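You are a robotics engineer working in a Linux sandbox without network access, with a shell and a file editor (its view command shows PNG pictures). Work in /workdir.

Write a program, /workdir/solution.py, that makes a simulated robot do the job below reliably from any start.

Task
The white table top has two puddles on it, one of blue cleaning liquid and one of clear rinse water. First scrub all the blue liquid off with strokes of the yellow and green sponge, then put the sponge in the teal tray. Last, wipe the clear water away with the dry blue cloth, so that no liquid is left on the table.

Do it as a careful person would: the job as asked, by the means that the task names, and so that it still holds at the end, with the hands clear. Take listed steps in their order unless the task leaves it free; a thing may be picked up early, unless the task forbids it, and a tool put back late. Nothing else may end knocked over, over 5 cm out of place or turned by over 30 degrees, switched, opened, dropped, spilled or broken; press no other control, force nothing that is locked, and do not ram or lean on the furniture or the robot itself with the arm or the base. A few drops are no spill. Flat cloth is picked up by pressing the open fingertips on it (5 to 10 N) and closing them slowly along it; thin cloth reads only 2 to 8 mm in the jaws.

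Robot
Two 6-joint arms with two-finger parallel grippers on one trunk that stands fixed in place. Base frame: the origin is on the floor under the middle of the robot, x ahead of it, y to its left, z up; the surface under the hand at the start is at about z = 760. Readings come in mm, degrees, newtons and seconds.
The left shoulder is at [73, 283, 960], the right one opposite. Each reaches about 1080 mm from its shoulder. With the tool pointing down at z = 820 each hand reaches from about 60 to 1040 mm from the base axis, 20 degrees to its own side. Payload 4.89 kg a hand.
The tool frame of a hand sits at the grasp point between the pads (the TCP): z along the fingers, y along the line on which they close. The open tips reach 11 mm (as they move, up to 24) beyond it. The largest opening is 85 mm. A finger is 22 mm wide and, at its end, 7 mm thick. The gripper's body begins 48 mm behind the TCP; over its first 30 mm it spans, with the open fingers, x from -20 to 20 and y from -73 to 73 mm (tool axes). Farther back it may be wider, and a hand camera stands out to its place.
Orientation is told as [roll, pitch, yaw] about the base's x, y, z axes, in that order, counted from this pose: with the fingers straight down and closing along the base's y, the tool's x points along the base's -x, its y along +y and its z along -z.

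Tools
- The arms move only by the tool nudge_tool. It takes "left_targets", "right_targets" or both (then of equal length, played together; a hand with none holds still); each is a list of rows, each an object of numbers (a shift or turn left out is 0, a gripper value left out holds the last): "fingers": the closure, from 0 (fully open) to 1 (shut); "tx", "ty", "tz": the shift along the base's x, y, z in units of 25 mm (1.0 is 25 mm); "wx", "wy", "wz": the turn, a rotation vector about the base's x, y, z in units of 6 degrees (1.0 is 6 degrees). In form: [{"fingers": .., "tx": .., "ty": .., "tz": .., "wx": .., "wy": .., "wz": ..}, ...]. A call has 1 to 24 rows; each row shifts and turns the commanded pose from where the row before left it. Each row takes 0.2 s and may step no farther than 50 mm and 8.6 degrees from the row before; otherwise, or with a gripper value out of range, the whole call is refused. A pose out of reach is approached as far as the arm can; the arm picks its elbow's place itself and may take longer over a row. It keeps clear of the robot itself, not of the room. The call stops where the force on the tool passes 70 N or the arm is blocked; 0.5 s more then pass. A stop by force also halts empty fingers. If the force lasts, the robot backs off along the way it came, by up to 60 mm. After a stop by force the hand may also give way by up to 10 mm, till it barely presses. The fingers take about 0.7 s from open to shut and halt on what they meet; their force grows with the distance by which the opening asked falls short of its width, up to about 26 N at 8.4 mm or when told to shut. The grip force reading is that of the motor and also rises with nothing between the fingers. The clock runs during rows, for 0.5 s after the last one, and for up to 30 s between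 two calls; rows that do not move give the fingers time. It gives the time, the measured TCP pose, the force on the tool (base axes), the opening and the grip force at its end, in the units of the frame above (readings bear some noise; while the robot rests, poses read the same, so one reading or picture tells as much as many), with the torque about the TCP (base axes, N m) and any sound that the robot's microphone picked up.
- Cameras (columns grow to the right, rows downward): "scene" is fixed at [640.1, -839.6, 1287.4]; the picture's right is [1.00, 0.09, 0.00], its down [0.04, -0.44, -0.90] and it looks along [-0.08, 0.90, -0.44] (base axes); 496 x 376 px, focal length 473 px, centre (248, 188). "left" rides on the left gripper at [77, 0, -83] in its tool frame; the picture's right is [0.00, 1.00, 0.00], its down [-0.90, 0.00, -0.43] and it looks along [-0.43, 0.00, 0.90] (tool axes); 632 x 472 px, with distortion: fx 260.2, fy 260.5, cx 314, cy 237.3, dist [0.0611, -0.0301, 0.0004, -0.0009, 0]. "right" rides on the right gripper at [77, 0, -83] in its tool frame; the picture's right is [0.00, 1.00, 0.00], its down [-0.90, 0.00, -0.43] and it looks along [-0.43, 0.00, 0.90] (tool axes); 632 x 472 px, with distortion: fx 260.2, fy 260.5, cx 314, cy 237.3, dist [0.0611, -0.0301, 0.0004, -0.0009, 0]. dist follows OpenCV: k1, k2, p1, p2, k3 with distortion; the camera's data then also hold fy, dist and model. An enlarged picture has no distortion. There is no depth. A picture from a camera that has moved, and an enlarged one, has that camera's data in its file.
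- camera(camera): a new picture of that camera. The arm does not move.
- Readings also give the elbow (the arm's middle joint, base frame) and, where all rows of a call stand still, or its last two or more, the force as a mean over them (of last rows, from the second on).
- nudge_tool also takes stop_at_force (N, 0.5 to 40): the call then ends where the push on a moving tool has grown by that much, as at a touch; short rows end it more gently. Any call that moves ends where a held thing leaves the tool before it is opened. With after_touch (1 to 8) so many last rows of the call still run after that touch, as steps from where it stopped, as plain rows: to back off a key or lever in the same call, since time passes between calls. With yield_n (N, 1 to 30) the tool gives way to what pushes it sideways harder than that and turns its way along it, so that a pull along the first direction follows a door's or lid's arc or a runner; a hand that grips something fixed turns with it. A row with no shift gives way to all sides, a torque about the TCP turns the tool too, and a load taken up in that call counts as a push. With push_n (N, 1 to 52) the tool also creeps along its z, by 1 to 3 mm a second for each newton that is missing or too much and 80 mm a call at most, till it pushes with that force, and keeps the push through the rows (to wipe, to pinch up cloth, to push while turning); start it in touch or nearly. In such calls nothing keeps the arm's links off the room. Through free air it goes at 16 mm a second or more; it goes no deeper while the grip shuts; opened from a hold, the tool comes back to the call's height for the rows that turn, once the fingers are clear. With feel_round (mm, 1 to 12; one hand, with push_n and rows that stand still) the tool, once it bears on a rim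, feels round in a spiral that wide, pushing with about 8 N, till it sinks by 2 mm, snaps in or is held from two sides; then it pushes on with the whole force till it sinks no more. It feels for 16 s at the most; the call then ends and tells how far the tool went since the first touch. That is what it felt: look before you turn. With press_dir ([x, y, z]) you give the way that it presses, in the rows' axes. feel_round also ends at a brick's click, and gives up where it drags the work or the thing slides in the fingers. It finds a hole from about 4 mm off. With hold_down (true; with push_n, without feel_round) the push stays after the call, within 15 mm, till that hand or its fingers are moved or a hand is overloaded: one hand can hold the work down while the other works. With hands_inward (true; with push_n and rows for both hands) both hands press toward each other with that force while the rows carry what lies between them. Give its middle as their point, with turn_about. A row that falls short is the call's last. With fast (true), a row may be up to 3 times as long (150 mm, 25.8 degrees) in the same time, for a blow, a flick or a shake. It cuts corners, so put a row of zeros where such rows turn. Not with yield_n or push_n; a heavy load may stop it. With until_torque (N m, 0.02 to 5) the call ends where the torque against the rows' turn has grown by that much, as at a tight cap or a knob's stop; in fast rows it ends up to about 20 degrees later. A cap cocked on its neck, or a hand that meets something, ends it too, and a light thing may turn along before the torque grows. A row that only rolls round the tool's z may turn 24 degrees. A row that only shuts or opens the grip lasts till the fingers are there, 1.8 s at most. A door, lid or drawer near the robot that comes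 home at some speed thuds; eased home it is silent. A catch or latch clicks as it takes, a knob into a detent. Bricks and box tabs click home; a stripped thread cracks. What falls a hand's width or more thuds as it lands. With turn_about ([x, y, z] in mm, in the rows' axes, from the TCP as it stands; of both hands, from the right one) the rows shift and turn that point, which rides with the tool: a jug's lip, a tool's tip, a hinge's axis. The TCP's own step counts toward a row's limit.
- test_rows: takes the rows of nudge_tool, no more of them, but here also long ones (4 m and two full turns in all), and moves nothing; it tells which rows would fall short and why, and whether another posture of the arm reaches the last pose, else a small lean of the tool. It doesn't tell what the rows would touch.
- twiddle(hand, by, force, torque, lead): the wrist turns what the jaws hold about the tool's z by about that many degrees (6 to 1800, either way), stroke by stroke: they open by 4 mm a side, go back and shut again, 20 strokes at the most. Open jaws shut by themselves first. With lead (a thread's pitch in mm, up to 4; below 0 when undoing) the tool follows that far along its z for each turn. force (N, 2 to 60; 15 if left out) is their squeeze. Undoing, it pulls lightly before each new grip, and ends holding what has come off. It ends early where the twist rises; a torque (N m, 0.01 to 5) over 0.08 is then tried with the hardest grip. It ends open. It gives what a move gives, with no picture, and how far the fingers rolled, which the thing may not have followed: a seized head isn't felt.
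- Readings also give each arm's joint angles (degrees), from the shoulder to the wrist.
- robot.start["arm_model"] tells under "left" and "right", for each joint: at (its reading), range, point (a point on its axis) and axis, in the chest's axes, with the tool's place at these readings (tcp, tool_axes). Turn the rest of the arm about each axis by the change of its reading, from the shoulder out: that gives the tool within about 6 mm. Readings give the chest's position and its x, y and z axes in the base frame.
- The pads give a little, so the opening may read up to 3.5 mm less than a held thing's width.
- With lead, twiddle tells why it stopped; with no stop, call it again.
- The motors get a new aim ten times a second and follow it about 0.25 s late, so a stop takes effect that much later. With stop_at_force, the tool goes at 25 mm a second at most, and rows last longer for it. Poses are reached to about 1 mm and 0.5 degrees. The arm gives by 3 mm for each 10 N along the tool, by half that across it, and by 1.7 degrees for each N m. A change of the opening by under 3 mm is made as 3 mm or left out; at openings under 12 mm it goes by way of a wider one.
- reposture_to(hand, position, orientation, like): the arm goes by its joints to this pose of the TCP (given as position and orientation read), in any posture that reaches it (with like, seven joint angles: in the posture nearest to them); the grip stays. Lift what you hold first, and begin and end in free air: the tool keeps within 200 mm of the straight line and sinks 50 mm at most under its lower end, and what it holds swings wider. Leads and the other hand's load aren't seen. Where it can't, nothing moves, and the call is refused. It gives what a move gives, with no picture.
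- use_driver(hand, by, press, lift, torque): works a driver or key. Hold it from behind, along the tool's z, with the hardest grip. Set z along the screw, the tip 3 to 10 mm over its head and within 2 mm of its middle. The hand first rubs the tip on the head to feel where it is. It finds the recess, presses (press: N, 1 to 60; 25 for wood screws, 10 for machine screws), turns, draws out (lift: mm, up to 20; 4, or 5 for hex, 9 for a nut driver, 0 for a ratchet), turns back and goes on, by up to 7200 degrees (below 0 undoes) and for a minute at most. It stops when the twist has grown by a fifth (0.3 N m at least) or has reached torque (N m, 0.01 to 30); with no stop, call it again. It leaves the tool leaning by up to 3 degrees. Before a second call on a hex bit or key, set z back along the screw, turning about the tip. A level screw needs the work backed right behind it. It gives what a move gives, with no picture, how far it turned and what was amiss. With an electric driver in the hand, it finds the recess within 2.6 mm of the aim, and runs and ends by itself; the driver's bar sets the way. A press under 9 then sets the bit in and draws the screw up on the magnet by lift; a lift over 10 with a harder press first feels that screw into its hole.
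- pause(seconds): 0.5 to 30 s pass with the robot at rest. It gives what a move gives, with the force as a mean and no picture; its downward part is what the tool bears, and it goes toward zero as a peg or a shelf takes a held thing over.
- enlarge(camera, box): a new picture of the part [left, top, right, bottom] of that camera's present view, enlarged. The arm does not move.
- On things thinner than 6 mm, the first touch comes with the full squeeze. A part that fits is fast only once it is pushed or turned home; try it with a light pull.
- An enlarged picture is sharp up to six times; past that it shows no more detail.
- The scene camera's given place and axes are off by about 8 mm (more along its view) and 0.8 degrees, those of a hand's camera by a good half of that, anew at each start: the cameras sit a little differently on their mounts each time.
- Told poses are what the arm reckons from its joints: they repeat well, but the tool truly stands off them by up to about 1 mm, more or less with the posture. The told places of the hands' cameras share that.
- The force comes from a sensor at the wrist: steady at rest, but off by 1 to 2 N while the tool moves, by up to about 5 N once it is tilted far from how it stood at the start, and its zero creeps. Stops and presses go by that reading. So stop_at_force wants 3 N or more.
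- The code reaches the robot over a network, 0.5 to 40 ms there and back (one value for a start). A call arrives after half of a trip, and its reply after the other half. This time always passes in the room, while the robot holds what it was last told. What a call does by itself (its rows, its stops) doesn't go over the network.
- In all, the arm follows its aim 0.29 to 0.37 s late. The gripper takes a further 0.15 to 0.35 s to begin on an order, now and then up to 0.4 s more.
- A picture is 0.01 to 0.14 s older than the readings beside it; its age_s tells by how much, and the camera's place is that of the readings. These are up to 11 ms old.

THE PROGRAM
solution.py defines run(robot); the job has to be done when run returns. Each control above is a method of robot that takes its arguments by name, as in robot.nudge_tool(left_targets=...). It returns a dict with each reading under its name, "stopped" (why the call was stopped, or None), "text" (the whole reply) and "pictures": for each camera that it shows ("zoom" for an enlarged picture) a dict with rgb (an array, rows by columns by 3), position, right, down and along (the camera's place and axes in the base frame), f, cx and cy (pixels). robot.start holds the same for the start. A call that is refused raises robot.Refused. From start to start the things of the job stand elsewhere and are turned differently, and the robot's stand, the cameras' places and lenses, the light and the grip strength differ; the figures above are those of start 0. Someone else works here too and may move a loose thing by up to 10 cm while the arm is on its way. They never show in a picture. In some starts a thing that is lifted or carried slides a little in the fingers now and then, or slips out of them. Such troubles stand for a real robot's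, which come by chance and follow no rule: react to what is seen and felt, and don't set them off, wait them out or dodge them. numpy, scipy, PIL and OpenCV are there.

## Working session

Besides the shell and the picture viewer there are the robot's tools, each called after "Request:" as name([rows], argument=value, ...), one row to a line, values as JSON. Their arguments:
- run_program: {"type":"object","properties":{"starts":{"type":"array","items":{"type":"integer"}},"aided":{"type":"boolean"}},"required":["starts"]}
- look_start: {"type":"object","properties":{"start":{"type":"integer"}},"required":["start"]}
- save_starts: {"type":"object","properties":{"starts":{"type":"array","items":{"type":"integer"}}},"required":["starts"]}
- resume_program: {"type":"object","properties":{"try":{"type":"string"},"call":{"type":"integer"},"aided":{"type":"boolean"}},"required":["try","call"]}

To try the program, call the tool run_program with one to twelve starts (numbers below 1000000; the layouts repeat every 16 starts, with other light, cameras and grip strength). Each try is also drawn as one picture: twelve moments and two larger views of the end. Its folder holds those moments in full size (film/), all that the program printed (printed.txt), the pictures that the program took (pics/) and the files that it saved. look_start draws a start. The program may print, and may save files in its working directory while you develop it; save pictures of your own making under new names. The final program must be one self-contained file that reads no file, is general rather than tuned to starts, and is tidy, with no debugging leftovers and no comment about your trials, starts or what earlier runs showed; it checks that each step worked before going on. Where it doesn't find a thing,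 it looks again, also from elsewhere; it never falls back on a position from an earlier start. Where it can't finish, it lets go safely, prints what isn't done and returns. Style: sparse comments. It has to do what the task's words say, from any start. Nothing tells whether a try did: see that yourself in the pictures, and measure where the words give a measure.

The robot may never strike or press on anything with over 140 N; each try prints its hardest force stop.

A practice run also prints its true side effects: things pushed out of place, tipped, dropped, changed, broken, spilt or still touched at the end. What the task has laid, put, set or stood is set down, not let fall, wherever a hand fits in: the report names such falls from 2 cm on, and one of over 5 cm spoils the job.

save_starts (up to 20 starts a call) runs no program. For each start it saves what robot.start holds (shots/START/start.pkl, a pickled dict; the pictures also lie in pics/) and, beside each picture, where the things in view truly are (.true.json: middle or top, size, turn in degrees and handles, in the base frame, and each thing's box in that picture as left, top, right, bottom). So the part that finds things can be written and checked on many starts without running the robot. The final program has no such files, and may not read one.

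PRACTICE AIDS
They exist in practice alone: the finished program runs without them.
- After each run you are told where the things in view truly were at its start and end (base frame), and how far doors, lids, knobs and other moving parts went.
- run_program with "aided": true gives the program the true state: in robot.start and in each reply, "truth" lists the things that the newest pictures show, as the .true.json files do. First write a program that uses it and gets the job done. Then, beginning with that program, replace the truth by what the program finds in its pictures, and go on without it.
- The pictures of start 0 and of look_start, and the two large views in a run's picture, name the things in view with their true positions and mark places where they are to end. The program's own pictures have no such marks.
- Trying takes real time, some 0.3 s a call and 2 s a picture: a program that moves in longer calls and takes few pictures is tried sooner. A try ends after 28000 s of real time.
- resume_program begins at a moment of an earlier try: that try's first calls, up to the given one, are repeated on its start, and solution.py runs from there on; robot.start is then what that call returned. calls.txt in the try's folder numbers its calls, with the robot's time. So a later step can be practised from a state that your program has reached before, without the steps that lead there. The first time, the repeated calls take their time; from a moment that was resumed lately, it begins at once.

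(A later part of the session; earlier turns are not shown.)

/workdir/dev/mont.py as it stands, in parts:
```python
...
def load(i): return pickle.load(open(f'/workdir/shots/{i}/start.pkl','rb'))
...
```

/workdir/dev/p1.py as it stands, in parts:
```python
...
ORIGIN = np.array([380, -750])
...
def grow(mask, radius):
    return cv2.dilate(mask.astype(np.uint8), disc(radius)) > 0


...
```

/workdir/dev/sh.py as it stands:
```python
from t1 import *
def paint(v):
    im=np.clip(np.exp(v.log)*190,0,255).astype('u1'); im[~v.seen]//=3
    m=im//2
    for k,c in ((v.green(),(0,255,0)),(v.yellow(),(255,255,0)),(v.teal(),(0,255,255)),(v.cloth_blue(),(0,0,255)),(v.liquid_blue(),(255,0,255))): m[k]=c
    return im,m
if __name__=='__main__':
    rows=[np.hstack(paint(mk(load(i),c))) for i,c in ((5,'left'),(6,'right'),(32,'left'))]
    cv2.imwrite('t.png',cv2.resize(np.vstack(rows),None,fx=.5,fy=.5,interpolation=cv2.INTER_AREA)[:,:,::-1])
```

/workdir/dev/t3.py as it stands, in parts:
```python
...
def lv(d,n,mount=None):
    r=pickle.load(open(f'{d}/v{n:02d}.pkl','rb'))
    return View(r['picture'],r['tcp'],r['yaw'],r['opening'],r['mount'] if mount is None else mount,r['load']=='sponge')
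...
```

Request:
run_program(starts=[0,1,2,3,4,5], aided=true)

```text
start 0: the program ran to its end; ended at 108 s after 61 calls; force stops 0; side effects: none; picture: runs/009_start0/film.png
truly, at the start (base frame, mm): sponge middle [654.0, -189.0, 776.0]; printed tray middle [708.0, 159.0, 771.0], turned 96.0 degrees; microfibre cloth middle [898.0, 325.0, 763.0], its own corners [[811.0, 419.0, 763.0], [805.0, 243.0, 763.0], [980.0, 236.0, 764.0], [987.0, 410.0, 763.0]], 100% lying open; flat-nose pliers middle [718.0, 568.0, 766.0], turned -90.0 degrees; flat-nose pliers handle middle [685.0, 597.0, 766.0], turned to -0.0 degrees (shut 0.0, open 28.0); printed cable clip middle [800.0, 566.0, 767.0], turned -10.0 degrees; long-nose pliers middle [648.0, 681.0, 766.0], turned -90.0 degrees; printed cable clip middle [803.0, 594.0, 767.0], turned 10.0 degrees; long-nose pliers handle middle [593.0, 684.0, 766.0], turned to -0.0 degrees (shut 0.0, open 28.0)
truly, at the end (base frame, mm): sponge middle [704.0, 197.0, 791.0]; printed tray middle [708.0, 163.0, 771.0], turned 96.0 degrees; microfibre cloth middle [898.0, 325.0, 763.0], its own corners [[811.0, 419.0, 763.0], [805.0, 243.0, 763.0], [980.0, 236.0, 764.0], [987.0, 410.0, 763.0]], 100% lying open; flat-nose pliers middle [718.0, 568.0, 766.0], turned -90.0 degrees; flat-nose pliers handle middle [685.0, 597.0, 766.0], turned to -0.0 degrees (shut 0.0, open 28.0); long-nose pliers handle middle [593.0, 684.0, 766.0], turned to -0.0 degrees (shut 0.0, open 28.0); long-nose pliers middle [648.0, 681.0, 766.0], turned -90.0 degrees
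truly, parts that move: flat-nose pliers handle turns from 0 (shut) to 28 (open) degrees: -0 at the start, -0 to -0 on the way, -0 at the end; long-nose pliers handle turns from 0 (shut) to 28 (open) degrees: -0 at the start, -0 to -0 on the way, -0 at the end; spool scale tare button slides from 0 (shut) to 2 (open) mm: -0 at the start, -0 to -0 on the way, -0 at the end
Stopped: the right hand cannot get to [740. 196. 930.]
Not done: put the sponge in the tray; wipe away the water

start 1: the program ran to its end; ended at 135 s after 75 calls; force stops 0; side effects: none; picture: runs/009_start1/film.png
truly, at the start (base frame, mm): sponge middle [760.0, -301.0, 776.0]; printed tray middle [602.0, 44.0, 771.0], turned 165.0 degrees; microfibre cloth middle [898.0, 375.0, 763.0], its own corners [[811.0, 469.0, 763.0], [805.0, 293.0, 763.0], [980.0, 286.0, 764.0], [987.0, 460.0, 763.0]], 100% lying open; spool scale tare button middle [849.0, -325.0, 779.0], slid to -0.0 (shut 0.0, open 2.0); sanding block middle [885.0, 152.0, 775.0], turned 0.0 degrees
truly, at the end (base frame, mm): sponge middle [563.0, 53.0, 790.0]; printed tray middle [593.0, 45.0, 771.0], turned 166.0 degrees; microfibre cloth middle [898.0, 375.0, 763.0], its own corners [[811.0, 469.0, 763.0], [805.0, 293.0, 763.0], [980.0, 286.0, 764.0], [987.0, 460.0, 763.0]], 100% lying open; flat-nose pliers middle [718.0, 618.0, 766.0], turned -90.0 degrees; flat-nose pliers handle middle [685.0, 647.0, 766.0], turned to -0.0 degrees (shut 0.0, open 28.0)
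truly, parts that move: spool scale tare button slides from 0 (shut) to 2 (open) mm: -0 at the start, -0 to -0 on the way, -0 at the end; flat-nose pliers handle turns from 0 (shut) to 28 (open) degrees: -0 at the start, -0 to -0 on the way, -0 at the end
Stopped: the sponge does not go into the tray
Not done: put the sponge in the tray; wipe away the water

start 2: the program ran to its end; ended at 192 s after 101 calls; force stops 0; side effects: none; picture: runs/009_start2/film.png
truly, at the start (base frame, mm): sponge middle [570.0, -232.0, 776.0]; printed tray middle [691.0, -4.0, 771.0], turned 94.0 degrees; microfibre cloth middle [848.0, 325.0, 763.0], its own corners [[761.0, 419.0, 763.0], [755.0, 243.0, 763.0], [930.0, 236.0, 764.0], [937.0, 410.0, 763.0]], 100% lying open; sanding block middle [835.0, 102.0, 775.0], turned 0.0 degrees; flat-nose pliers middle [668.0, 568.0, 766.0], turned -90.0 degrees; failed print middle [979.0, 115.0, 771.0], turned -91.0 degrees; printed cable clip middle [750.0, 566.0, 767.0], turned -10.0 degrees; flat-nose pliers handle middle [635.0, 597.0, 766.0], turned to -0.0 degrees (shut 0.0, open 28.0)
truly, at the end (base frame, mm): sponge middle [691.0, -6.0, 778.0]; printed tray middle [691.0, -4.0, 771.0], turned 94.0 degrees; microfibre cloth middle [839.0, 324.0, 768.0], its own corners [[745.0, 330.0, 763.0], [763.0, 250.0, 763.0], [933.0, 273.0, 765.0], [855.0, 421.0, 763.0]], 71% lying open; flat-nose pliers middle [668.0, 568.0, 766.0], turned -90.0 degrees; flat-nose pliers handle middle [635.0, 597.0, 766.0], turned to -0.0 degrees (shut 0.0, open 28.0); long-nose pliers middle [598.0, 681.0, 766.0], turned -90.0 degrees; long-nose pliers handle middle [543.0, 684.0, 766.0], turned to -0.0 degrees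 (shut 0.0, open 28.0); spool scale tare button middle [799.0, -375.0, 779.0], slid to -0.0 (shut 0.0, open 2.0); filament spool middle [685.0, 761.0, 951.0], turned -90.0 degrees; printed cable clip middle [750.0, 566.0, 767.0], turned -10.0 degrees; printed cable clip middle [753.0, 594.0, 767.0], turned 10.0 degrees
truly, parts that move: flat-nose pliers handle turns from 0 (shut) to 28 (open) degrees: -0 at the start, -0 to -0 on the way, -0 at the end; long-nose pliers handle turns from 0 (shut) to 28 (open) degrees: -0 at the start, -0 to -0 on the way, -0 at the end; spool scale tare button slides from 0 (shut) to 2 (open) mm: -0 at the start, -0 to -0 on the way, -0 at the end; plate cleaner trigger turns from 0 (shut) to 20 (open) degrees: -0 at the start, -0 to -0 on the way, -0 at the end; end nippers handle turns from 0 (shut) to 28 (open) degrees: -0 at the start, -0 to -0 on the way, -0 at the end
Done.

start 3: the program ran to its end; ended at 112 s after 70 calls; force stops 0; side effects: none; picture: runs/009_start3/film.png
truly, at the start (base frame, mm): sponge middle [635.0, -179.0, 776.0]; printed tray middle [691.0, 173.0, 771.0], turned 56.0 degrees; microfibre cloth middle [848.0, 375.0, 763.0], its own corners [[761.0, 469.0, 763.0], [755.0, 293.0, 763.0], [930.0, 286.0, 764.0], [937.0, 460.0, 763.0]], 100% lying open; spool scale tare button middle [799.0, -325.0, 779.0], slid to -0.0 (shut 0.0, open 2.0); spool scale middle [885.0, -270.0, 769.0], turned -90.0 degrees; marker pen middle [875.0, -405.0, 769.0], turned -2.0 degrees; flat-nose pliers middle [668.0, 618.0, 766.0], turned -90.0 degrees; flat-nose pliers handle middle [635.0, 647.0, 766.0], turned to -0.0 degrees (shut 0.0, open 28.0); smooth build plate middle [921.0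, -15.0, 761.0], turned -90.0 degrees; support scrap middle [1032.0, -235.0, 770.0], turned -65.0 degrees; purge curl middle [1028.0, -310.0, 766.0], turned -170.0 degrees; printed cable clip middle [750.0, 616.0, 767.0], turned -10.0 degrees; purge curl middle [1030.0, -162.0, 766.0], turned 50.0 degrees; fit gauge middle [940.0, -490.0, 768.0], turned -90.0 degrees; support scrap middle [1045.0, -268.0, 768.0], turned -140.0 degrees; printed plant pot middle [1025.0, -410.0, 790.0], turned -90.0 degrees
truly, at the end (base frame, mm): sponge middle [669.0, 140.0, 791.0]; printed tray middle [688.0, 167.0, 771.0], turned 56.0 degrees; microfibre cloth middle [848.0, 375.0, 763.0], its own corners [[761.0, 469.0, 763.0], [755.0, 293.0, 763.0], [930.0, 286.0, 764.0], [937.0, 460.0, 763.0]], 100% lying open; flat-nose pliers middle [668.0, 618.0, 766.0], turned -90.0 degrees; flat-nose pliers handle middle [635.0, 647.0, 766.0], turned to -0.0 degrees (shut 0.0, open 28.0); spool scale tare button middle [799.0, -325.0, 779.0], slid to -0.0 (shut 0.0, open 2.0); long-nose pliers middle [598.0, 731.0, 766.0], turned -90.0 degrees; long-nose pliers handle middle [543.0, 734.0, 766.0], turned to -0.0 degrees (shut 0.0, open 28.0)
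truly, parts that move: spool scale tare button slides from 0 (shut) to 2 (open) mm: -0 at the start, -0 to -0 on the way, -0 at the end; flat-nose pliers handle turns from 0 (shut) to 28 (open) degrees: -0 at the start, -0 to -0 on the way, -0 at the end; long-nose pliers handle turns from 0 (shut) to 28 (open) degrees: -0 at the start, -0 to -0 on the way, -0 at the end
Stopped: the right hand cannot get to [ 706.  173. 1020.]
Not done: put the sponge in the tray; wipe away the water

start 4: the program ran to its end; ended at 183 s after 101 calls; force stops 0; side effects: none; picture: runs/009_start4/film.png
truly, at the start (base frame, mm): sponge middle [551.0, -186.0, 776.0]; printed tray middle [537.0, 61.0, 771.0], turned 169.0 degrees; microfibre cloth middle [798.0, 375.0, 763.0], its own corners [[711.0, 469.0, 763.0], [705.0, 293.0, 763.0], [880.0, 286.0, 764.0], [887.0, 460.0, 763.0]], 100% lying open; flat-nose pliers middle [618.0, 618.0, 766.0], turned -90.0 degrees; sanding block middle [785.0, 152.0, 775.0], turned 0.0 degrees; flat-nose pliers handle middle [585.0, 647.0, 766.0], turned to -0.0 degrees (shut 0.0, open 28.0); printed cable clip middle [700.0, 616.0, 767.0], turned -10.0 degrees
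truly, at the end (base frame, mm): sponge middle [540.0, 61.0, 778.0]; printed tray middle [537.0, 61.0, 771.0], turned 169.0 degrees; microfibre cloth middle [790.0, 379.0, 769.0], its own corners [[693.0, 395.0, 763.0], [720.0, 298.0, 763.0], [881.0, 337.0, 764.0], [797.0, 473.0, 763.0]], 70% lying open; flat-nose pliers middle [618.0, 618.0, 766.0], turned -90.0 degrees; flat-nose pliers handle middle [585.0, 647.0, 766.0], turned to -0.0 degrees (shut 0.0, open 28.0); spool scale tare button middle [749.0, -325.0, 779.0], slid to -0.0 (shut 0.0, open 2.0); printed cable clip middle [700.0, 616.0, 767.0], turned -10.0 degrees; long-nose pliers middle [548.0, 731.0, 766.0], turned -90.0 degrees; long-nose pliers handle middle [493.0, 734.0, 766.0], turned to -0.0 degrees (shut 0.0, open 28.0); printed cable clip middle [703.0, 644.0, 767.0], turned 10.0 degrees
truly, parts that move: flat-nose pliers handle turns from 0 (shut) to 28 (open) degrees: -0 at the start, -0 to -0 on the way, -0 at the end; long-nose pliers handle turns from 0 (shut) to 28 (open) degrees: -0 at the start, -0 to -0 on the way, -0 at the end; spool scale tare button slides from 0 (shut) to 2 (open) mm: -0 at the start, -0 to -0 on the way, -0 at the end
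Done.

start 5: the program ran to its end; ended at 132 s after 75 calls; force stops 0; side effects: none; picture: runs/009_start5/film.png
truly, at the start (base frame, mm): sponge middle [703.0, -270.0, 776.0]; printed tray middle [677.0, -7.0, 771.0], turned 155.0 degrees; microfibre cloth middle [898.0, 275.0, 763.0], its own corners [[811.0, 369.0, 763.0], [804.0, 193.0, 763.0], [980.0, 186.0, 764.0], [987.0, 360.0, 763.0]], 100% lying open
truly, at the end (base frame, mm): sponge middle [630.0, 15.0, 791.0]; printed tray middle [661.0, -1.0, 771.0], turned 155.0 degrees; microfibre cloth middle [898.0, 275.0, 763.0], its own corners [[811.0, 369.0, 763.0], [804.0, 193.0, 763.0], [980.0, 186.0, 764.0], [987.0, 360.0, 763.0]], 100% lying open; flat-nose pliers handle middle [685.0, 547.0, 766.0], turned to -0.0 degrees (shut 0.0, open 28.0); long-nose pliers handle middle [593.0, 634.0, 766.0], turned to -0.0 degrees (shut 0.0, open 28.0); flat-nose pliers middle [718.0, 518.0, 766.0], turned -90.0 degrees; long-nose pliers middle [648.0, 632.0, 766.0], turned -90.0 degrees
truly, parts that move: flat-nose pliers handle turns from 0 (shut) to 28 (open) degrees: -0 at the start, -0 to -0 on the way, -0 at the end; long-nose pliers handle turns from 0 (shut) to 28 (open) degrees: -0 at the start, -0 to -0 on the way, -0 at the end; spool scale tare button slides from 0 (shut) to 2 (open) mm: -0 at the start, -0 to -0 on the way, -0 at the end
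Stopped: the sponge does not go into the tray
Not done: put the sponge in the tray; wipe away the water
```

```bash
cd /workdir/runs; cut -c1-230 009_start0/log.txt | sed -e 's/stopped in row/ST/' | head -120
```

```text
   view 1 right ['__init__', 'run', '<module>', '_run_code']
   view 2 left ['__init__', 'run', '<module>', '_run_code']
   2.1 go        l n=5 p=[469.5, 400.3, 1049.6] yaw=0.0 F=[0.0, -0.2, -0.2] w=85.1 g=0.1   
   4.6 go        r n=9 p=[695.6, -352.2, 929.6] yaw=-0.1 F=[0.0, 0.4, 0.2] w=85.1 g=0.1   
   view 3 right ['look', 'look_at', 'tour', 'locate']
   6.2 go        r n=3 p=[701.6, -350.6, 890.1] yaw=-0.1 F=[0.0, -0.2, 0.9] w=85.1 g=0.0   
   view 4 right ['look', 'look_at', 'measure_puddle', 'clean_blue']
   8.7 go        r n=8 p=[676.6, -335.0, 990.4] yaw=50.1 F=[0.3, -0.3, -0.2] w=85.1 g=0.1   
   view 5 right ['look', 'look_at', 'measure_puddle', 'clean_blue']
  11.2 go        r n=8 p=[678.7, -351.2, 1019.5] yaw=-0.1 F=[-0.2, 0.0, -0.6] w=85.1 g=0.1   
   view 6 right ['look', 'look_at', 'measure_puddle', 'clean_blue']
  13.9 go        r n=9 p=[677.3, -374.9, 949.9] yaw=-59.9 F=[-0.2, 0.2, 0.5] w=85.1 g=0.0   
   view 7 right ['look', 'look_at', 'measure_puddle', 'clean_blue']
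  19.3 go        r n=15 p=[744.1, 159.7, 929.7] yaw=0.0 F=[-0.5, -0.2, 0.0] w=85.1 g=0.1   
   view 8 right ['look', 'look_at', 'tour', 'locate']
  22.4 go        r n=10 p=[686.8, -193.4, 929.8] yaw=0.0 F=[0.0, -0.2, 0.0] w=85.1 g=0.0   
   view 9 right ['look', 'look_at', 'tour', 'locate']
  25.0 go        r n=8 p=[654.4, -189.4, 835.7] yaw=-26.8 F=[0.0, -0.3, 0.3] w=85.1 g=0.0   
   view 10 right ['look', 'take_sponge', 'with_sponge', 'clean_blue']
  26.5 go        r n=3 p=[653.1, -189.8, 821.9] yaw=-27.3 F=[-0.3, -0.1, 0.2] w=85.1 g=0.1   
  28.6 lower     r n=7 p=[653.2, -189.7, 793.8] yaw=-27.3 F=[0.2, 0.0, 0.6] w=85.1 g=0.0 {'stop_at_force': 4}  
   view 11 right ['look', 'take_sponge', 'with_sponge', 'clean_blue']
  30.7 set_openi r n=3 p=[653.7, -189.6, 795.5] yaw=-27.3 F=[-0.3, 0.5, 3.6] w=48.3 g=6.3   
  32.2 rise      r n=4 p=[653.4, -189.5, 835.7] yaw=-27.3 F=[0.2, -0.1, 0.0] w=48.1 g=4.1   
  34.1 go        r n=6 p=[629.1, -252.0, 838.7] yaw=-0.1 F=[0.3, 0.3, 0.3] w=48.1 g=4.5   
  35.6 go        r n=4 p=[629.2, -251.8, 815.5] yaw=-0.1 F=[0.2, -0.3, 0.5] w=48.1 g=4.6   
  37.6 lower     r n=7 p=[629.6, -251.7, 796.7] yaw=-0.1 F=[-0.3, 0.0, 2.5] w=48.3 g=5.5 {'stop_at_force': 4} ST 7 (right hand): the force on the tool changed by as much as was asked; the commanded pose now l 
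   view 12 right ['look', 'scrub', 'with_sponge', 'clean_blue']
  42.1 stroke    r n=18 p=[630.1, -454.2, 793.2] yaw=-0.1 F=[0.0, 2.6, 5.6] w=48.8 g=5.8 {'push_n': 6}  
  43.4 stroke    r n=3 p=[657.9, -457.0, 793.2] yaw=-0.1 F=[-3.1, 0.3, 5.1] w=48.8 g=6.0 {'push_n': 6}  
  47.6 stroke    r n=18 p=[659.3, -253.4, 792.2] yaw=-0.1 F=[0.2, -3.6, 5.9] w=48.8 g=6.7 {'push_n': 6}  
  48.9 stroke    r n=3 p=[685.7, -250.3, 792.0] yaw=-0.1 F=[-3.6, -0.7, 6.0] w=48.8 g=6.8 {'push_n': 6}  
  53.2 stroke    r n=18 p=[688.6, -454.4, 792.6] yaw=-0.1 F=[0.4, 3.2, 6.0] w=48.8 g=6.1 {'push_n': 6}  
  54.5 stroke    r n=3 p=[687.6, -480.9, 792.8] yaw=-0.1 F=[0.1, 3.1, 5.9] w=48.8 g=6.4 {'push_n': 6}  
  59.5 stroke    r n=22 p=[687.2, -230.3, 792.6] yaw=-0.1 F=[0.5, -3.4, 5.8] w=48.8 g=5.7 {'push_n': 6}  
  60.8 stroke    r n=3 p=[660.3, -225.9, 792.5] yaw=-0.1 F=[2.8, -0.7, 5.6] w=48.8 g=6.5 {'push_n': 6}  
  65.9 stroke    r n=22 p=[656.4, -480.4, 792.7] yaw=-0.1 F=[-0.5, 3.1, 5.8] w=48.8 g=5.7 {'push_n': 6}  
  67.2 stroke    r n=3 p=[630.4, -481.3, 792.3] yaw=-0.1 F=[3.6, 0.6, 6.2] w=48.8 g=6.9 {'push_n': 6}  
  72.3 stroke    r n=22 p=[629.2, -227.7, 792.9] yaw=-0.1 F=[0.0, -3.3, 5.3] w=48.8 g=6.4 {'push_n': 6}  
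   view 13 right ['look', 'scrub', 'with_sponge', 'clean_blue']
  74.0 rise      r n=4 p=[628.4, -226.7, 835.1] yaw=-0.1 F=[0.0, -0.2, -0.1] w=48.1 g=3.9   
  76.4 go        r n=9 p=[690.0, -353.8, 842.4] yaw=0.3 F=[0.0, 0.3, -0.2] w=48.1 g=4.8   
   view 14 right ['look', 'look_at', 'inspect_blue', 'with_sponge']
  78.3 go        r n=5 p=[736.5, -352.9, 841.5] yaw=-0.3 F=[-0.1, 0.1, 0.0] w=48.1 g=4.4   
   view 15 right ['look', 'look_at', 'inspect_blue', 'with_sponge']
  80.2 go        r n=5 p=[782.2, -353.7, 842.2] yaw=0.3 F=[-0.7, -0.4, -0.2] w=48.1 g=4.9   
   view 16 right ['look', 'look_at', 'inspect_blue', 'with_sponge']
blue left 0
  85.9 go        r n=24 p=[713.6, 114.9, 843.5] yaw=-83.4 F=[-0.1, -0.3, 0.2] w=48.1 g=4.3   
   view 17 right ['look', 'lower_into_tray', 'with_sponge', 'stow_sponge']
tray Box(centre=array([709.04613786, 157.60333602]), yaw=np.float64(-83.45364252330657), misfit=np.float64(0.2868116024013463)) was Box(centre=array([709.22480502, 157.68744158]), yaw=np.float64(-83.6268223174124), misfit=np.float
  88.0 go        r n=6 p=[704.4, 197.4, 828.5] yaw=-83.4 F=[0.0, -0.1, 0.5] w=48.1 g=4.3   
  90.2 lower     r n=11 p=[705.4, 197.3, 809.4] yaw=-83.4 F=[-0.3, -0.7, 3.3] w=48.3 g=5.3 {'stop_at_force': 4} ST 8 (right hand): the force on the tool changed by as much as was asked; the commanded pose now l 
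   view 18 right ['look', 'lower_into_tray', 'with_sponge', 'stow_sponge']
tray low None slide 39.47152274433481
  92.7 set_openi r n=6 p=[704.6, 197.6, 807.8] yaw=-83.4 F=[0.0, 0.2, 0.7] w=70.4 g=0.1   
  94.0 rise      r n=3 p=[704.8, 197.4, 859.9] yaw=-83.4 F=[0.0, 0.1, 0.0] w=70.4 g=0.0   
  95.6 set_openi r n=3 p=[704.8, 197.4, 859.9] yaw=-83.4 F=[-0.1, 0.1, -0.1] w=85.1 g=0.1   
  99.1 go        r n=14 p=[739.7, 157.3, 931.0] yaw=-0.2 F=[-0.1, 0.4, 0.5] w=85.1 g=0.2   
   view 19 right ['look', 'look_at', 'tour', 'locate']
   view 20 right ['look', 'stow_sponge', 'run', '<module>']
stowed Box(centre=array([708.81259274, 196.12642192]), yaw=np.float64(-86.24401307188413), misfit=np.float64(1.321182185783609)) Box(centre=array([708.5123209 , 160.21079891]), yaw=np.float64(-83.20389796401571), misfit=np.float64
 100.7 go        r n=2 p=[738.8, 169.8, 930.0] yaw=-0.3 F=[0.1, -0.2, 0.2] w=85.1 g=0.0   
 101.6 go        r n=2 p=[737.9, 172.0, 929.3] yaw=-0.3 F=[0.0, -0.3, 0.4] w=85.1 g=0.2   
 102.5 go        r n=2 p=[737.8, 174.7, 929.1] yaw=-0.3 F=[0.0, -0.5, 0.4] w=85.1 g=0.1   
 107.0 go        r n=18 p=[469.0, -399.4, 1049.9] yaw=0.3 F=[0.3, 0.2, 0.1] w=85.1 g=0.1   
 108.1 go        l n=2 p=[469.8, 400.0, 1049.6] yaw=0.0 F=[-0.3, -0.3, -0.3] w=85.1 g=0.0   
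```

View /workdir/runs/009_start2/film.png

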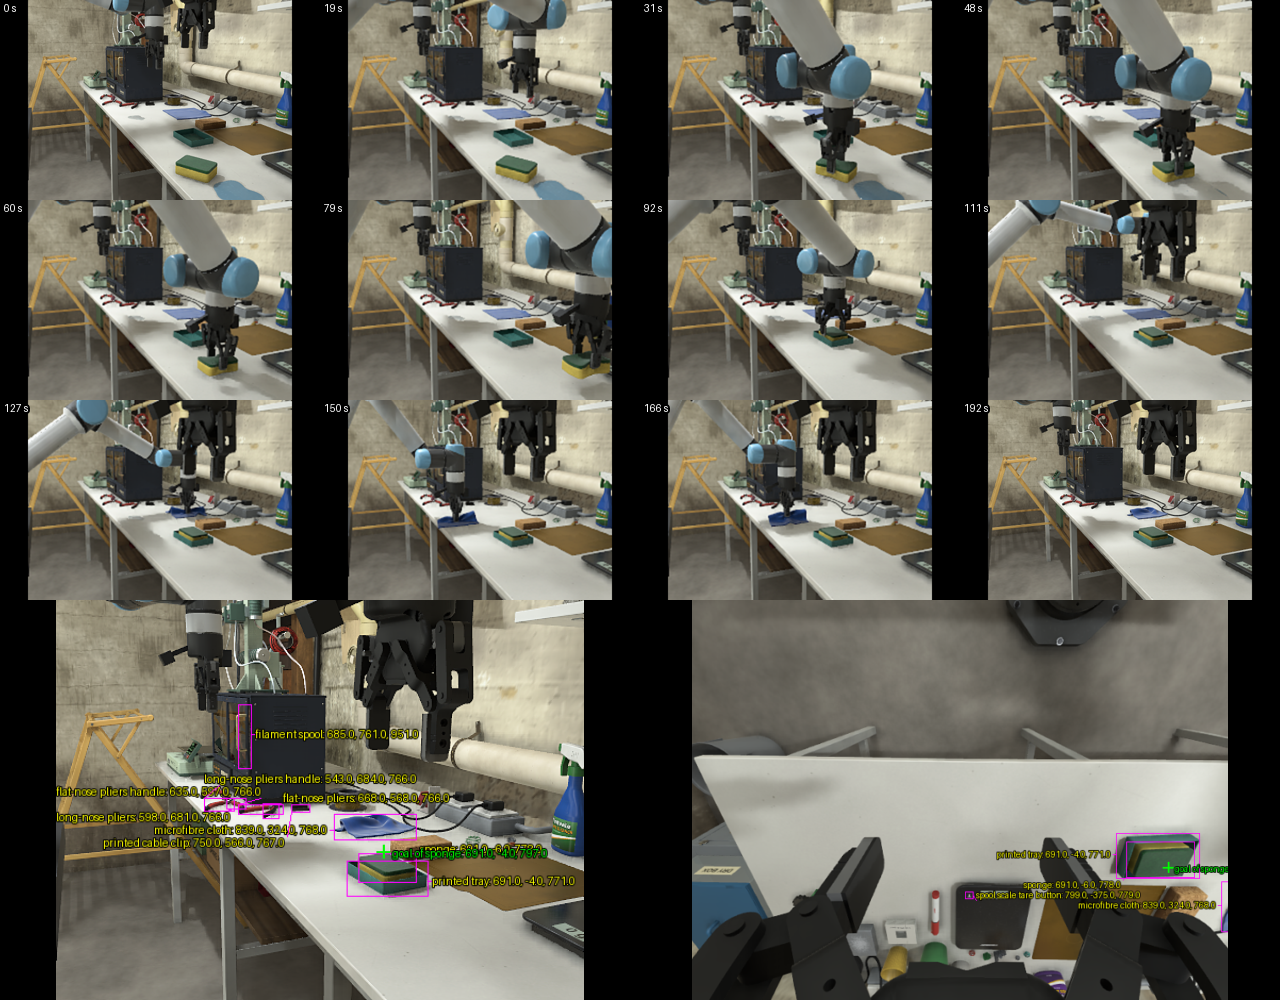

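```bash
cd /workdir/dev; cat > pv.py <<'EOF'
import sys,pickle,cv2,numpy as np
# usage: pv.py dir:n dir:n ...  -> raw pictures montage
ims=[]
for a in sys.argv[1:]:
    d,n=a.split(':')
    for k in n.split(','):
        r=pickle.load(open(f'../runs/{d}/v{int(k):02d}.pkl','rb')); im=r['picture']['rgb'][::-1,::-1].copy()
        cv2.putText(im,f'{d}:{k}',(5,465),0,.7,(255,0,0),2); ims.append(im)
while len(ims)%3: ims.append(ims[0]*0)
M=np.vstack([np.hstack(ims[i:i+3]) for i in range(0,len(ims),3)])
cv2.imwrite('t.png',cv2.resize(M,None,fx=.8,fy=.8,interpolation=cv2.INTER_AREA)[:,:,::-1])
EOF
python3 pv.py 009_start0:11,12,13,15,17,18; grep -h -E "^tray|stowed|blue left|^water|^cloth" ../runs/009_start[1-5]/log.txt | sed -e 's/np.float64//g; s/array//g; s/Box//g; s/centre=//g;s/misfit=//g' | sed -E 's/([0-9]\.[0-9])[0-9]+/\1/g' | cut -c1-200
```

```text
blue left 0
tray (([601.9,  43.7]), yaw=(-14.9), (0.3)) was (([601.8,  43.6]), yaw=(-14.9), (0.3)) slide 36.9
tray (([599.6,  44.4]), yaw=(-15.1), (0.3)) was (([601.8,  43.6]), yaw=(-14.9), (0.3)) slide 36.1
tray (([598.3,  44.5]), yaw=(-15.0), (0.2)) was (([601.8,  43.6]), yaw=(-14.9), (0.3)) slide 37.0
tray (([597.4,  44.6 ]), yaw=(-14.8), (0.3)) was (([601.8,  43.6]), yaw=(-14.9), (0.3)) slide 36.2
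tray (([595.9,  44.7]), yaw=(-14.5), (0.3)) was (([601.8,  43.6]), yaw=(-14.9), (0.3)) slide 36.5
tray (([594.8,  44.9]), yaw=(-14.1), (0.3)) was (([601.8,  43.6]), yaw=(-14.9), (0.3)) slide 35.7
blue left 0
tray (([690.9,  -5.1]), yaw=(-86.2), (0.2)) was (([690.6,  -5.4]), yaw=(-86.5), (0.3)) slide 0.0
tray low None slide 0.0
stowed (([689.8,  -4.7]), yaw=(-87.2), (2.1)) (([690.4,  -5.0]), yaw=(-86.4), (0.3))
water (([596.6, 343.3]), np.int64(4133)) (np.float32(0.0), np.int64(4133), ([596.6, 343.3]))
water (([595.0, 343.0]), np.int64(4108)) (np.float32(0.0), np.int64(4108), ([595.0, 343.0]))
cloth [847.1 319.9] 32287 1.0
water left 0 [(49, (0.0), (0.0))]
blue left 0
tray (([690.7, 172.7 ]), yaw=(56.0), (0.2)) was (([691.0, 172.5]), yaw=(56.1), (0.5)) slide 38.8
tray (([689.1, 170.0]), yaw=(55.8), (0.2)) was (([691.0, 172.5]), yaw=(56.1), (0.5)) slide 38.5
tray low None slide 0.0
blue left 0
tray (([537.2,  61.4 ]), yaw=(-9.4), (0.3)) was (([536.3,  60.6]), yaw=(-10.0), (0.4)) slide 0.4
tray low (([536.3,  61.8]), yaw=(-9.9), (0.3)) slide 1.2
stowed (([539.6,  61.6]), yaw=(-10.2), (2.6)) (([536.4,  61.1]), yaw=(-10.0), (0.4))
water (([553.7, 394.6]), np.int64(4063)) (np.float32(0.0), np.int64(4063), ([553.7, 394.6]))
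water (([552.8, 395.4]), np.int64(4085)) (np.float32(0.0), np.int64(4085), ([552.8, 395.4]))
cloth [804.3  372.7] 32155 1.0
water left 0 [(137, (0.0), (0.0))]
blue left 0
tray (([676.2,  -7.7]), yaw=(-24.5), (0.2)) was (([676.2,  -8.5]), yaw=(-24.4), (0.3)) slide 40.5
tray (([672.7,  -6.2]), yaw=(-24.5), (0.2)) was (([676.2,  -8.5]), yaw=(-24.4), (0.3)) slide 40.1
tray (([669.8,  -4.9]), yaw=(-24.8), (0.2)) was (([676.2,  -8.5]), yaw=(-24.4), (0.3)) slide 40.1
tray (([666.3,  -4.1]), yaw=(-24.9), (0.2)) was (([676.2,  -8.5]), yaw=(-24.4), (0.3)) slide 40.1
tray (([664.5,  -2.8]), yaw=(-24.7), (0.2)) was (([676.2,  -8.5]), yaw=(-24.4), (0.3)) slide 40.9
tray (([663.6,  -2.6]), yaw=(-24.9), (0.2)) was (([676.2,  -8.5]), yaw=(-24.4), (0.3)) slide 40.5
```

View /workdir/dev/t.png

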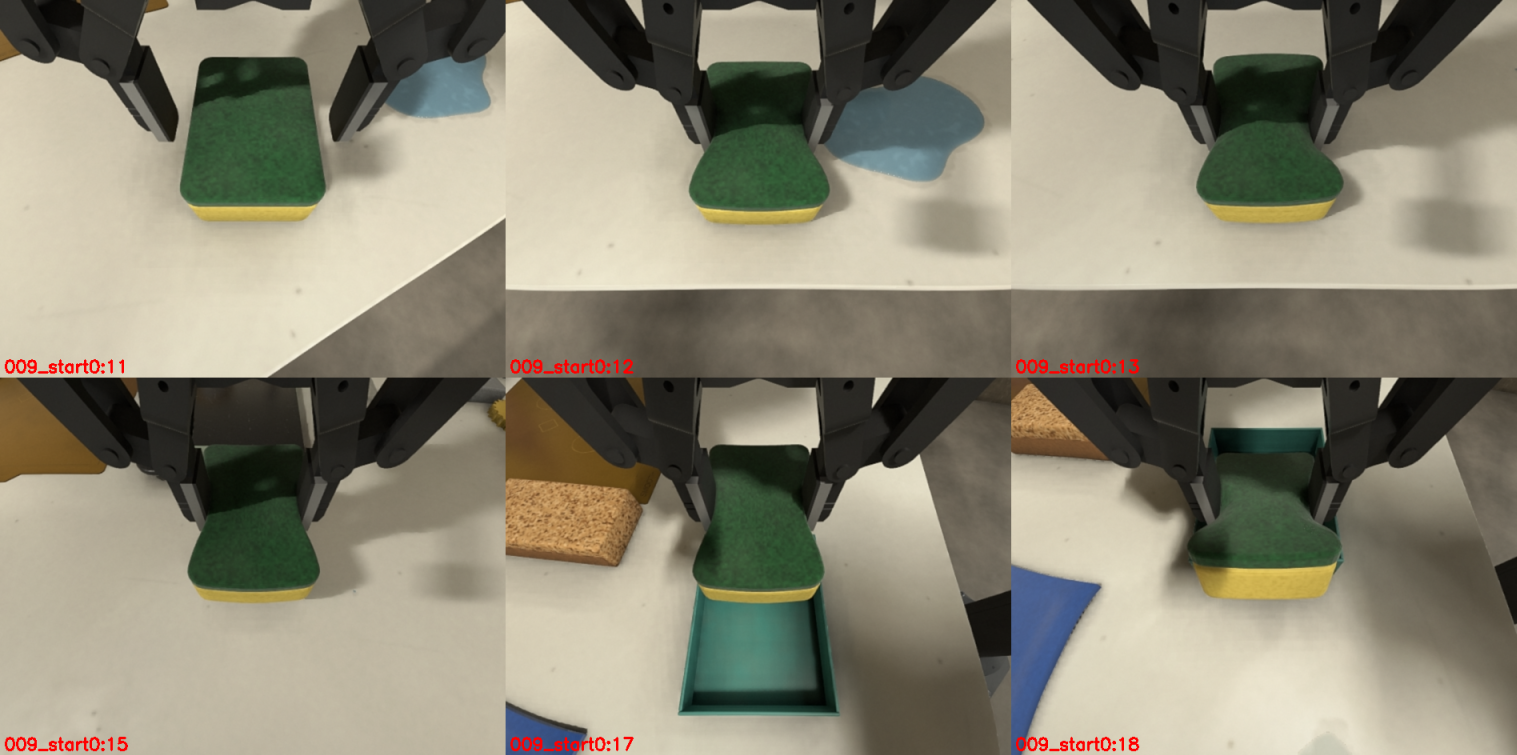

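```bash
cd /workdir/dev; sed -n '/blue left/,$p' ../runs/009_start2/log.txt | sed -e 's/stopped in row/ST/' -e 's/np.float64//g; s/array//g; s/Box//g; s/centre=//g;s/misfit=//g' | cut -c1-150; python3 pv.py 009_start2:17,18,19,21,22,23,24,25,26
```

```text
blue left 0
  85.4 go        r n=16 p=[692.4, -47.4, 843.4] yaw=-86.2 F=[0.0, 0.1, -0.3] w=47.2 g=4.3   
   view 17 right ['look', 'lower_into_tray', 'with_sponge', 'stow_sponge']
tray (([690.99072737,  -5.11779479]), yaw=(-86.21891302961035), (0.28065202664087396)) was (([690.62116586,  -5.49339149]), yaw=(-86.53295393209692), 
  87.2 go        r n=4 p=[691.2, -4.4, 827.8] yaw=-86.2 F=[0.2, 0.0, 0.1] w=47.2 g=4.3   
  89.7 lower     r n=10 p=[691.6, -5.2, 799.5] yaw=-86.2 F=[0.1, 0.3, 1.8] w=47.6 g=5.6 {'stop_at_force': 4} ST 10 (right hand): the force on the tool
   view 18 right ['look', 'lower_into_tray', 'with_sponge', 'stow_sponge']
tray low None slide 0.0
  92.0 set_openi r n=6 p=[691.4, -5.3, 799.5] yaw=-86.2 F=[0.0, 0.3, -0.6] w=70.0 g=0.0   
  93.3 rise      r n=3 p=[691.2, -5.5, 859.9] yaw=-86.2 F=[0.1, 0.1, -0.2] w=70.0 g=0.0   
  95.0 set_openi r n=3 p=[691.3, -5.5, 860.0] yaw=-86.2 F=[0.1, 0.0, 0.0] w=84.8 g=0.0   
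  98.5 go        r n=14 p=[722.3, -5.0, 930.1] yaw=0.1 F=[-0.3, 0.6, 0.1] w=84.8 g=0.1   
   view 19 right ['look', 'look_at', 'tour', 'locate']
   view 20 right ['look', 'stow_sponge', 'run', '<module>']
stowed (([689.80849737,  -4.72108721]), yaw=(-87.2216057118564), (2.104612804050609)) (([690.40597852,  -5.08172272]), yaw=(-86.47009746830139), (0.32
 102.5 go        r n=14 p=[469.6, -399.9, 1049.2] yaw=-0.4 F=[-0.1, 0.5, -0.3] w=84.8 g=0.1   
 104.6 go        l n=7 p=[579.5, 230.0, 1019.7] yaw=0.0 F=[0.6, 0.5, -0.2] w=85.2 g=0.0   
   view 21 left ['look', 'tour', 'measure_water', 'dry_table']
water (([596.60125817, 343.31260586]), np.int64(4133)) (np.float32(0.06424827), np.int64(4133), ([596.60125817, 343.31260586]))
 106.6 go        l n=5 p=[499.3, 330.4, 1020.3] yaw=0.0 F=[0.7, -0.2, -0.5] w=85.2 g=0.1   
   view 22 left ['look', 'tour', 'measure_water', 'dry_table']
water (([595.02653359, 343.04771178]), np.int64(4108)) (np.float32(0.064353995), np.int64(4108), ([595.02653359, 343.04771178]))
 110.5 go        l n=11 p=[858.7, 330.4, 930.1] yaw=-0.1 F=[0.5, -0.3, 0.6] w=85.2 g=0.0   
   view 23 left ['look', 'look_at', 'tour', 'locate']
 112.4 set_openi l n=3 p=[858.7, 330.4, 930.3] yaw=0.0 F=[0.2, -0.2, 0.8] w=64.4 g=0.1   
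 114.3 go        l n=6 p=[847.4, 320.3, 805.1] yaw=0.0 F=[0.3, 0.0, 0.1] w=64.4 g=0.1   
   view 24 left ['look', 'take_cloth', 'dry_table', 'run']
cloth [847.15767956 319.95701056] 32287 1.0
 116.9 lower     l n=10 p=[847.4, 320.4, 781.6] yaw=0.0 F=[0.9, 0.0, 2.1] w=64.4 g=0.3 {'stop_at_force': 4} ST 9 (left hand): the force on the tool ch
 118.2 take_clot l n=3 p=[847.8, 320.1, 780.9] yaw=0.0 F=[-0.6, -0.3, 5.9] w=64.4 g=0.9 {'push_n': 7}  
 127.1 set_openi l n=16 p=[847.3, 319.8, 787.4] yaw=-0.1 F=[1.4, -0.4, 6.5] w=8.0 g=12.8 {'push_n': 7}  
 128.4 rise      l n=3 p=[847.4, 319.9, 808.7] yaw=-0.1 F=[0.5, -0.5, -0.4] w=8.0 g=12.5   
 131.7 go        l n=13 p=[618.4, 269.6, 812.3] yaw=0.0 F=[1.0, 0.3, 0.5] w=8.0 g=12.7   
 133.8 lower     l n=9 p=[618.7, 269.7, 792.6] yaw=0.0 F=[0.9, 0.5, 1.0] w=8.0 g=12.8 {'stop_at_force': 4} ST 8 (left hand): the force on the tool cha
 136.9 stroke    l n=12 p=[619.0, 409.3, 790.3] yaw=0.0 F=[0.3, -2.0, 5.2] w=8.0 g=12.9 {'push_n': 5}  
 138.0 stroke    l n=2 p=[602.6, 411.1, 790.3] yaw=0.0 F=[2.0, 0.1, 5.2] w=8.0 g=12.1 {'push_n': 5}  
 141.2 stroke    l n=12 p=[602.7, 270.8, 790.4] yaw=0.0 F=[1.4, 1.9, 4.8] w=8.0 g=12.6 {'push_n': 5}  
 142.2 stroke    l n=2 p=[586.9, 267.9, 790.3] yaw=0.0 F=[2.5, 0.7, 4.0] w=8.0 g=12.8 {'push_n': 5}  
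 145.4 stroke    l n=12 p=[586.1, 408.2, 790.1] yaw=0.0 F=[0.4, -1.6, 4.2] w=8.0 g=13.1 {'push_n': 5}  
 146.5 stroke    l n=2 p=[570.4, 410.3, 790.2] yaw=0.0 F=[2.5, 0.0, 4.8] w=8.0 g=12.8 {'push_n': 5}  
 149.6 stroke    l n=12 p=[570.1, 270.0, 790.3] yaw=0.0 F=[0.2, 1.7, 4.5] w=8.0 g=12.5 {'push_n': 5}  
 152.7 stroke    l n=12 p=[569.7, 408.9, 790.0] yaw=0.0 F=[0.7, -2.2, 5.1] w=8.0 g=12.3 {'push_n': 5}  
 153.8 stroke    l n=2 p=[585.7, 411.2, 790.1] yaw=0.0 F=[-0.9, -0.9, 5.1] w=8.0 g=12.8 {'push_n': 5}  
 156.9 stroke    l n=12 p=[587.9, 270.1, 790.3] yaw=0.0 F=[0.5, 1.8, 4.3] w=8.0 g=12.1 {'push_n': 5}  
 158.0 stroke    l n=2 p=[601.4, 267.9, 790.1] yaw=0.0 F=[-1.5, 0.3, 5.2] w=8.0 g=12.2 {'push_n': 5}  
 161.1 stroke    l n=12 p=[603.6, 408.9, 789.9] yaw=0.0 F=[1.3, -2.1, 5.2] w=8.0 g=12.9 {'push_n': 5}  
 162.2 stroke    l n=2 p=[618.4, 410.8, 790.1] yaw=0.0 F=[-1.4, -1.0, 5.6] w=8.0 g=12.6 {'push_n': 5}  
 165.3 stroke    l n=12 p=[620.5, 270.0, 790.4] yaw=0.0 F=[0.5, 1.9, 4.8] w=8.0 g=12.8 {'push_n': 5}  
 166.4 rise      l n=2 p=[619.3, 268.8, 809.0] yaw=0.0 F=[-0.1, 0.0, -0.3] w=8.0 g=12.4   
 169.7 go        l n=13 p=[847.4, 320.5, 812.3] yaw=0.0 F=[0.0, 0.0, 0.0] w=8.0 g=12.1   
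 171.9 lower     l n=9 p=[847.9, 320.6, 791.3] yaw=0.0 F=[0.8, -1.0, 2.6] w=8.0 g=12.2 {'stop_at_force': 4} ST 8 (left hand): the force on the tool ch
 176.4 set_openi l n=10 p=[847.5, 320.5, 781.5] yaw=0.0 F=[1.0, 0.6, 2.6] w=64.4 g=0.1 {'push_n': 3}  
 178.3 set_openi l n=6 p=[847.3, 320.4, 780.9] yaw=0.0 F=[0.5, 0.1, 0.8] w=69.2 g=0.3   
 179.8 rise      l n=4 p=[847.3, 320.6, 859.8] yaw=0.0 F=[0.7, 0.2, 0.2] w=69.2 g=0.0   
 181.6 set_openi l n=3 p=[847.3, 320.5, 859.9] yaw=0.0 F=[0.7, 0.0, 0.2] w=85.2 g=0.0   
 183.7 go        l n=7 p=[862.4, 320.0, 1019.8] yaw=0.0 F=[0.1, 0.6, 0.5] w=85.2 g=0.0   
   view 25 left ['look', 'look_at', 'dry_table', 'run']
 186.1 go        l n=8 p=[611.6, 343.4, 1019.4] yaw=0.0 F=[1.1, -0.2, -0.4] w=85.2 g=0.0   
   view 26 left ['look', 'look_at', 'dry_table', 'run']
water left 0 [(49, (0.063), (0.005))]
 188.7 go        l n=7 p=[615.6, 359.4, 960.2] yaw=39.9 F=[0.3, -0.3, 0.6] w=85.2 g=0.1   
   view 27 left ['look', 'look_at', 'dry_table', 'run']
 190.0 go        r n=2 p=[470.0, -400.2, 1049.9] yaw=0.1 F=[0.0, 0.1, -0.2] w=84.8 g=0.1   
 191.9 go        l n=6 p=[469.7, 400.2, 1049.6] yaw=0.1 F=[0.7, 0.2, -0.2] w=85.2 g=0.1   
```

View /workdir/dev/t.png

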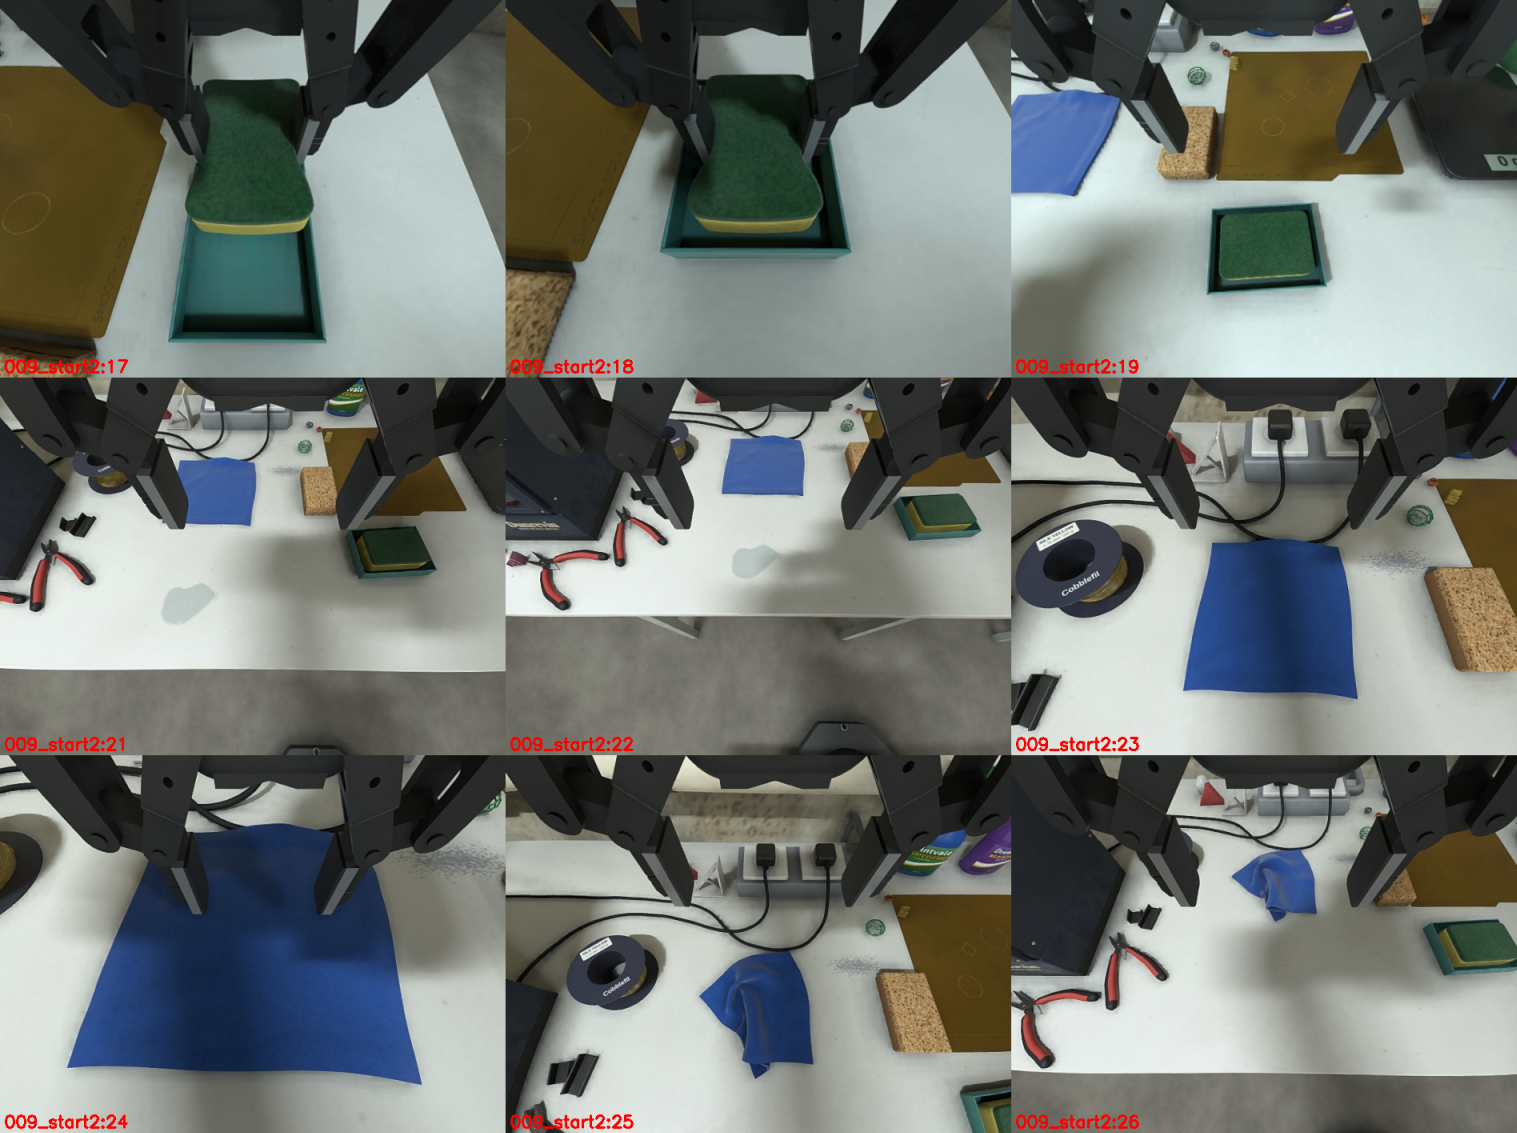

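```bash
cd /workdir/dev; cat > g2.py <<'EOF'
from t3 import *
from sh import paint
import sys
rows=[]
for a in sys.argv[1:]:
    d,n=a.split(':')
    v=lv('../runs/'+d,int(n)); im,m=paint(v)
    if v.load is not None: m[grow(v.load,1)&~v.load]=(255,0,0)
    c=(v.tcp[:2]-ORIGIN).astype(int)
    pad=lambda z: np.pad(z,((200,200),(200,200),(0,0)))[c[0]+50:c[0]+350,c[1]+50:c[1]+350]
    rows.append(np.vstack([pad(im),pad(m)]))
cv2.imwrite('t.png',np.hstack(rows)[:,:,::-1])
EOF
python3 g2.py 009_start2:17 009_start2:18 009_start0:17 009_start4:17 009_start4:18 009_start5:17
```

```text
(no output)
```

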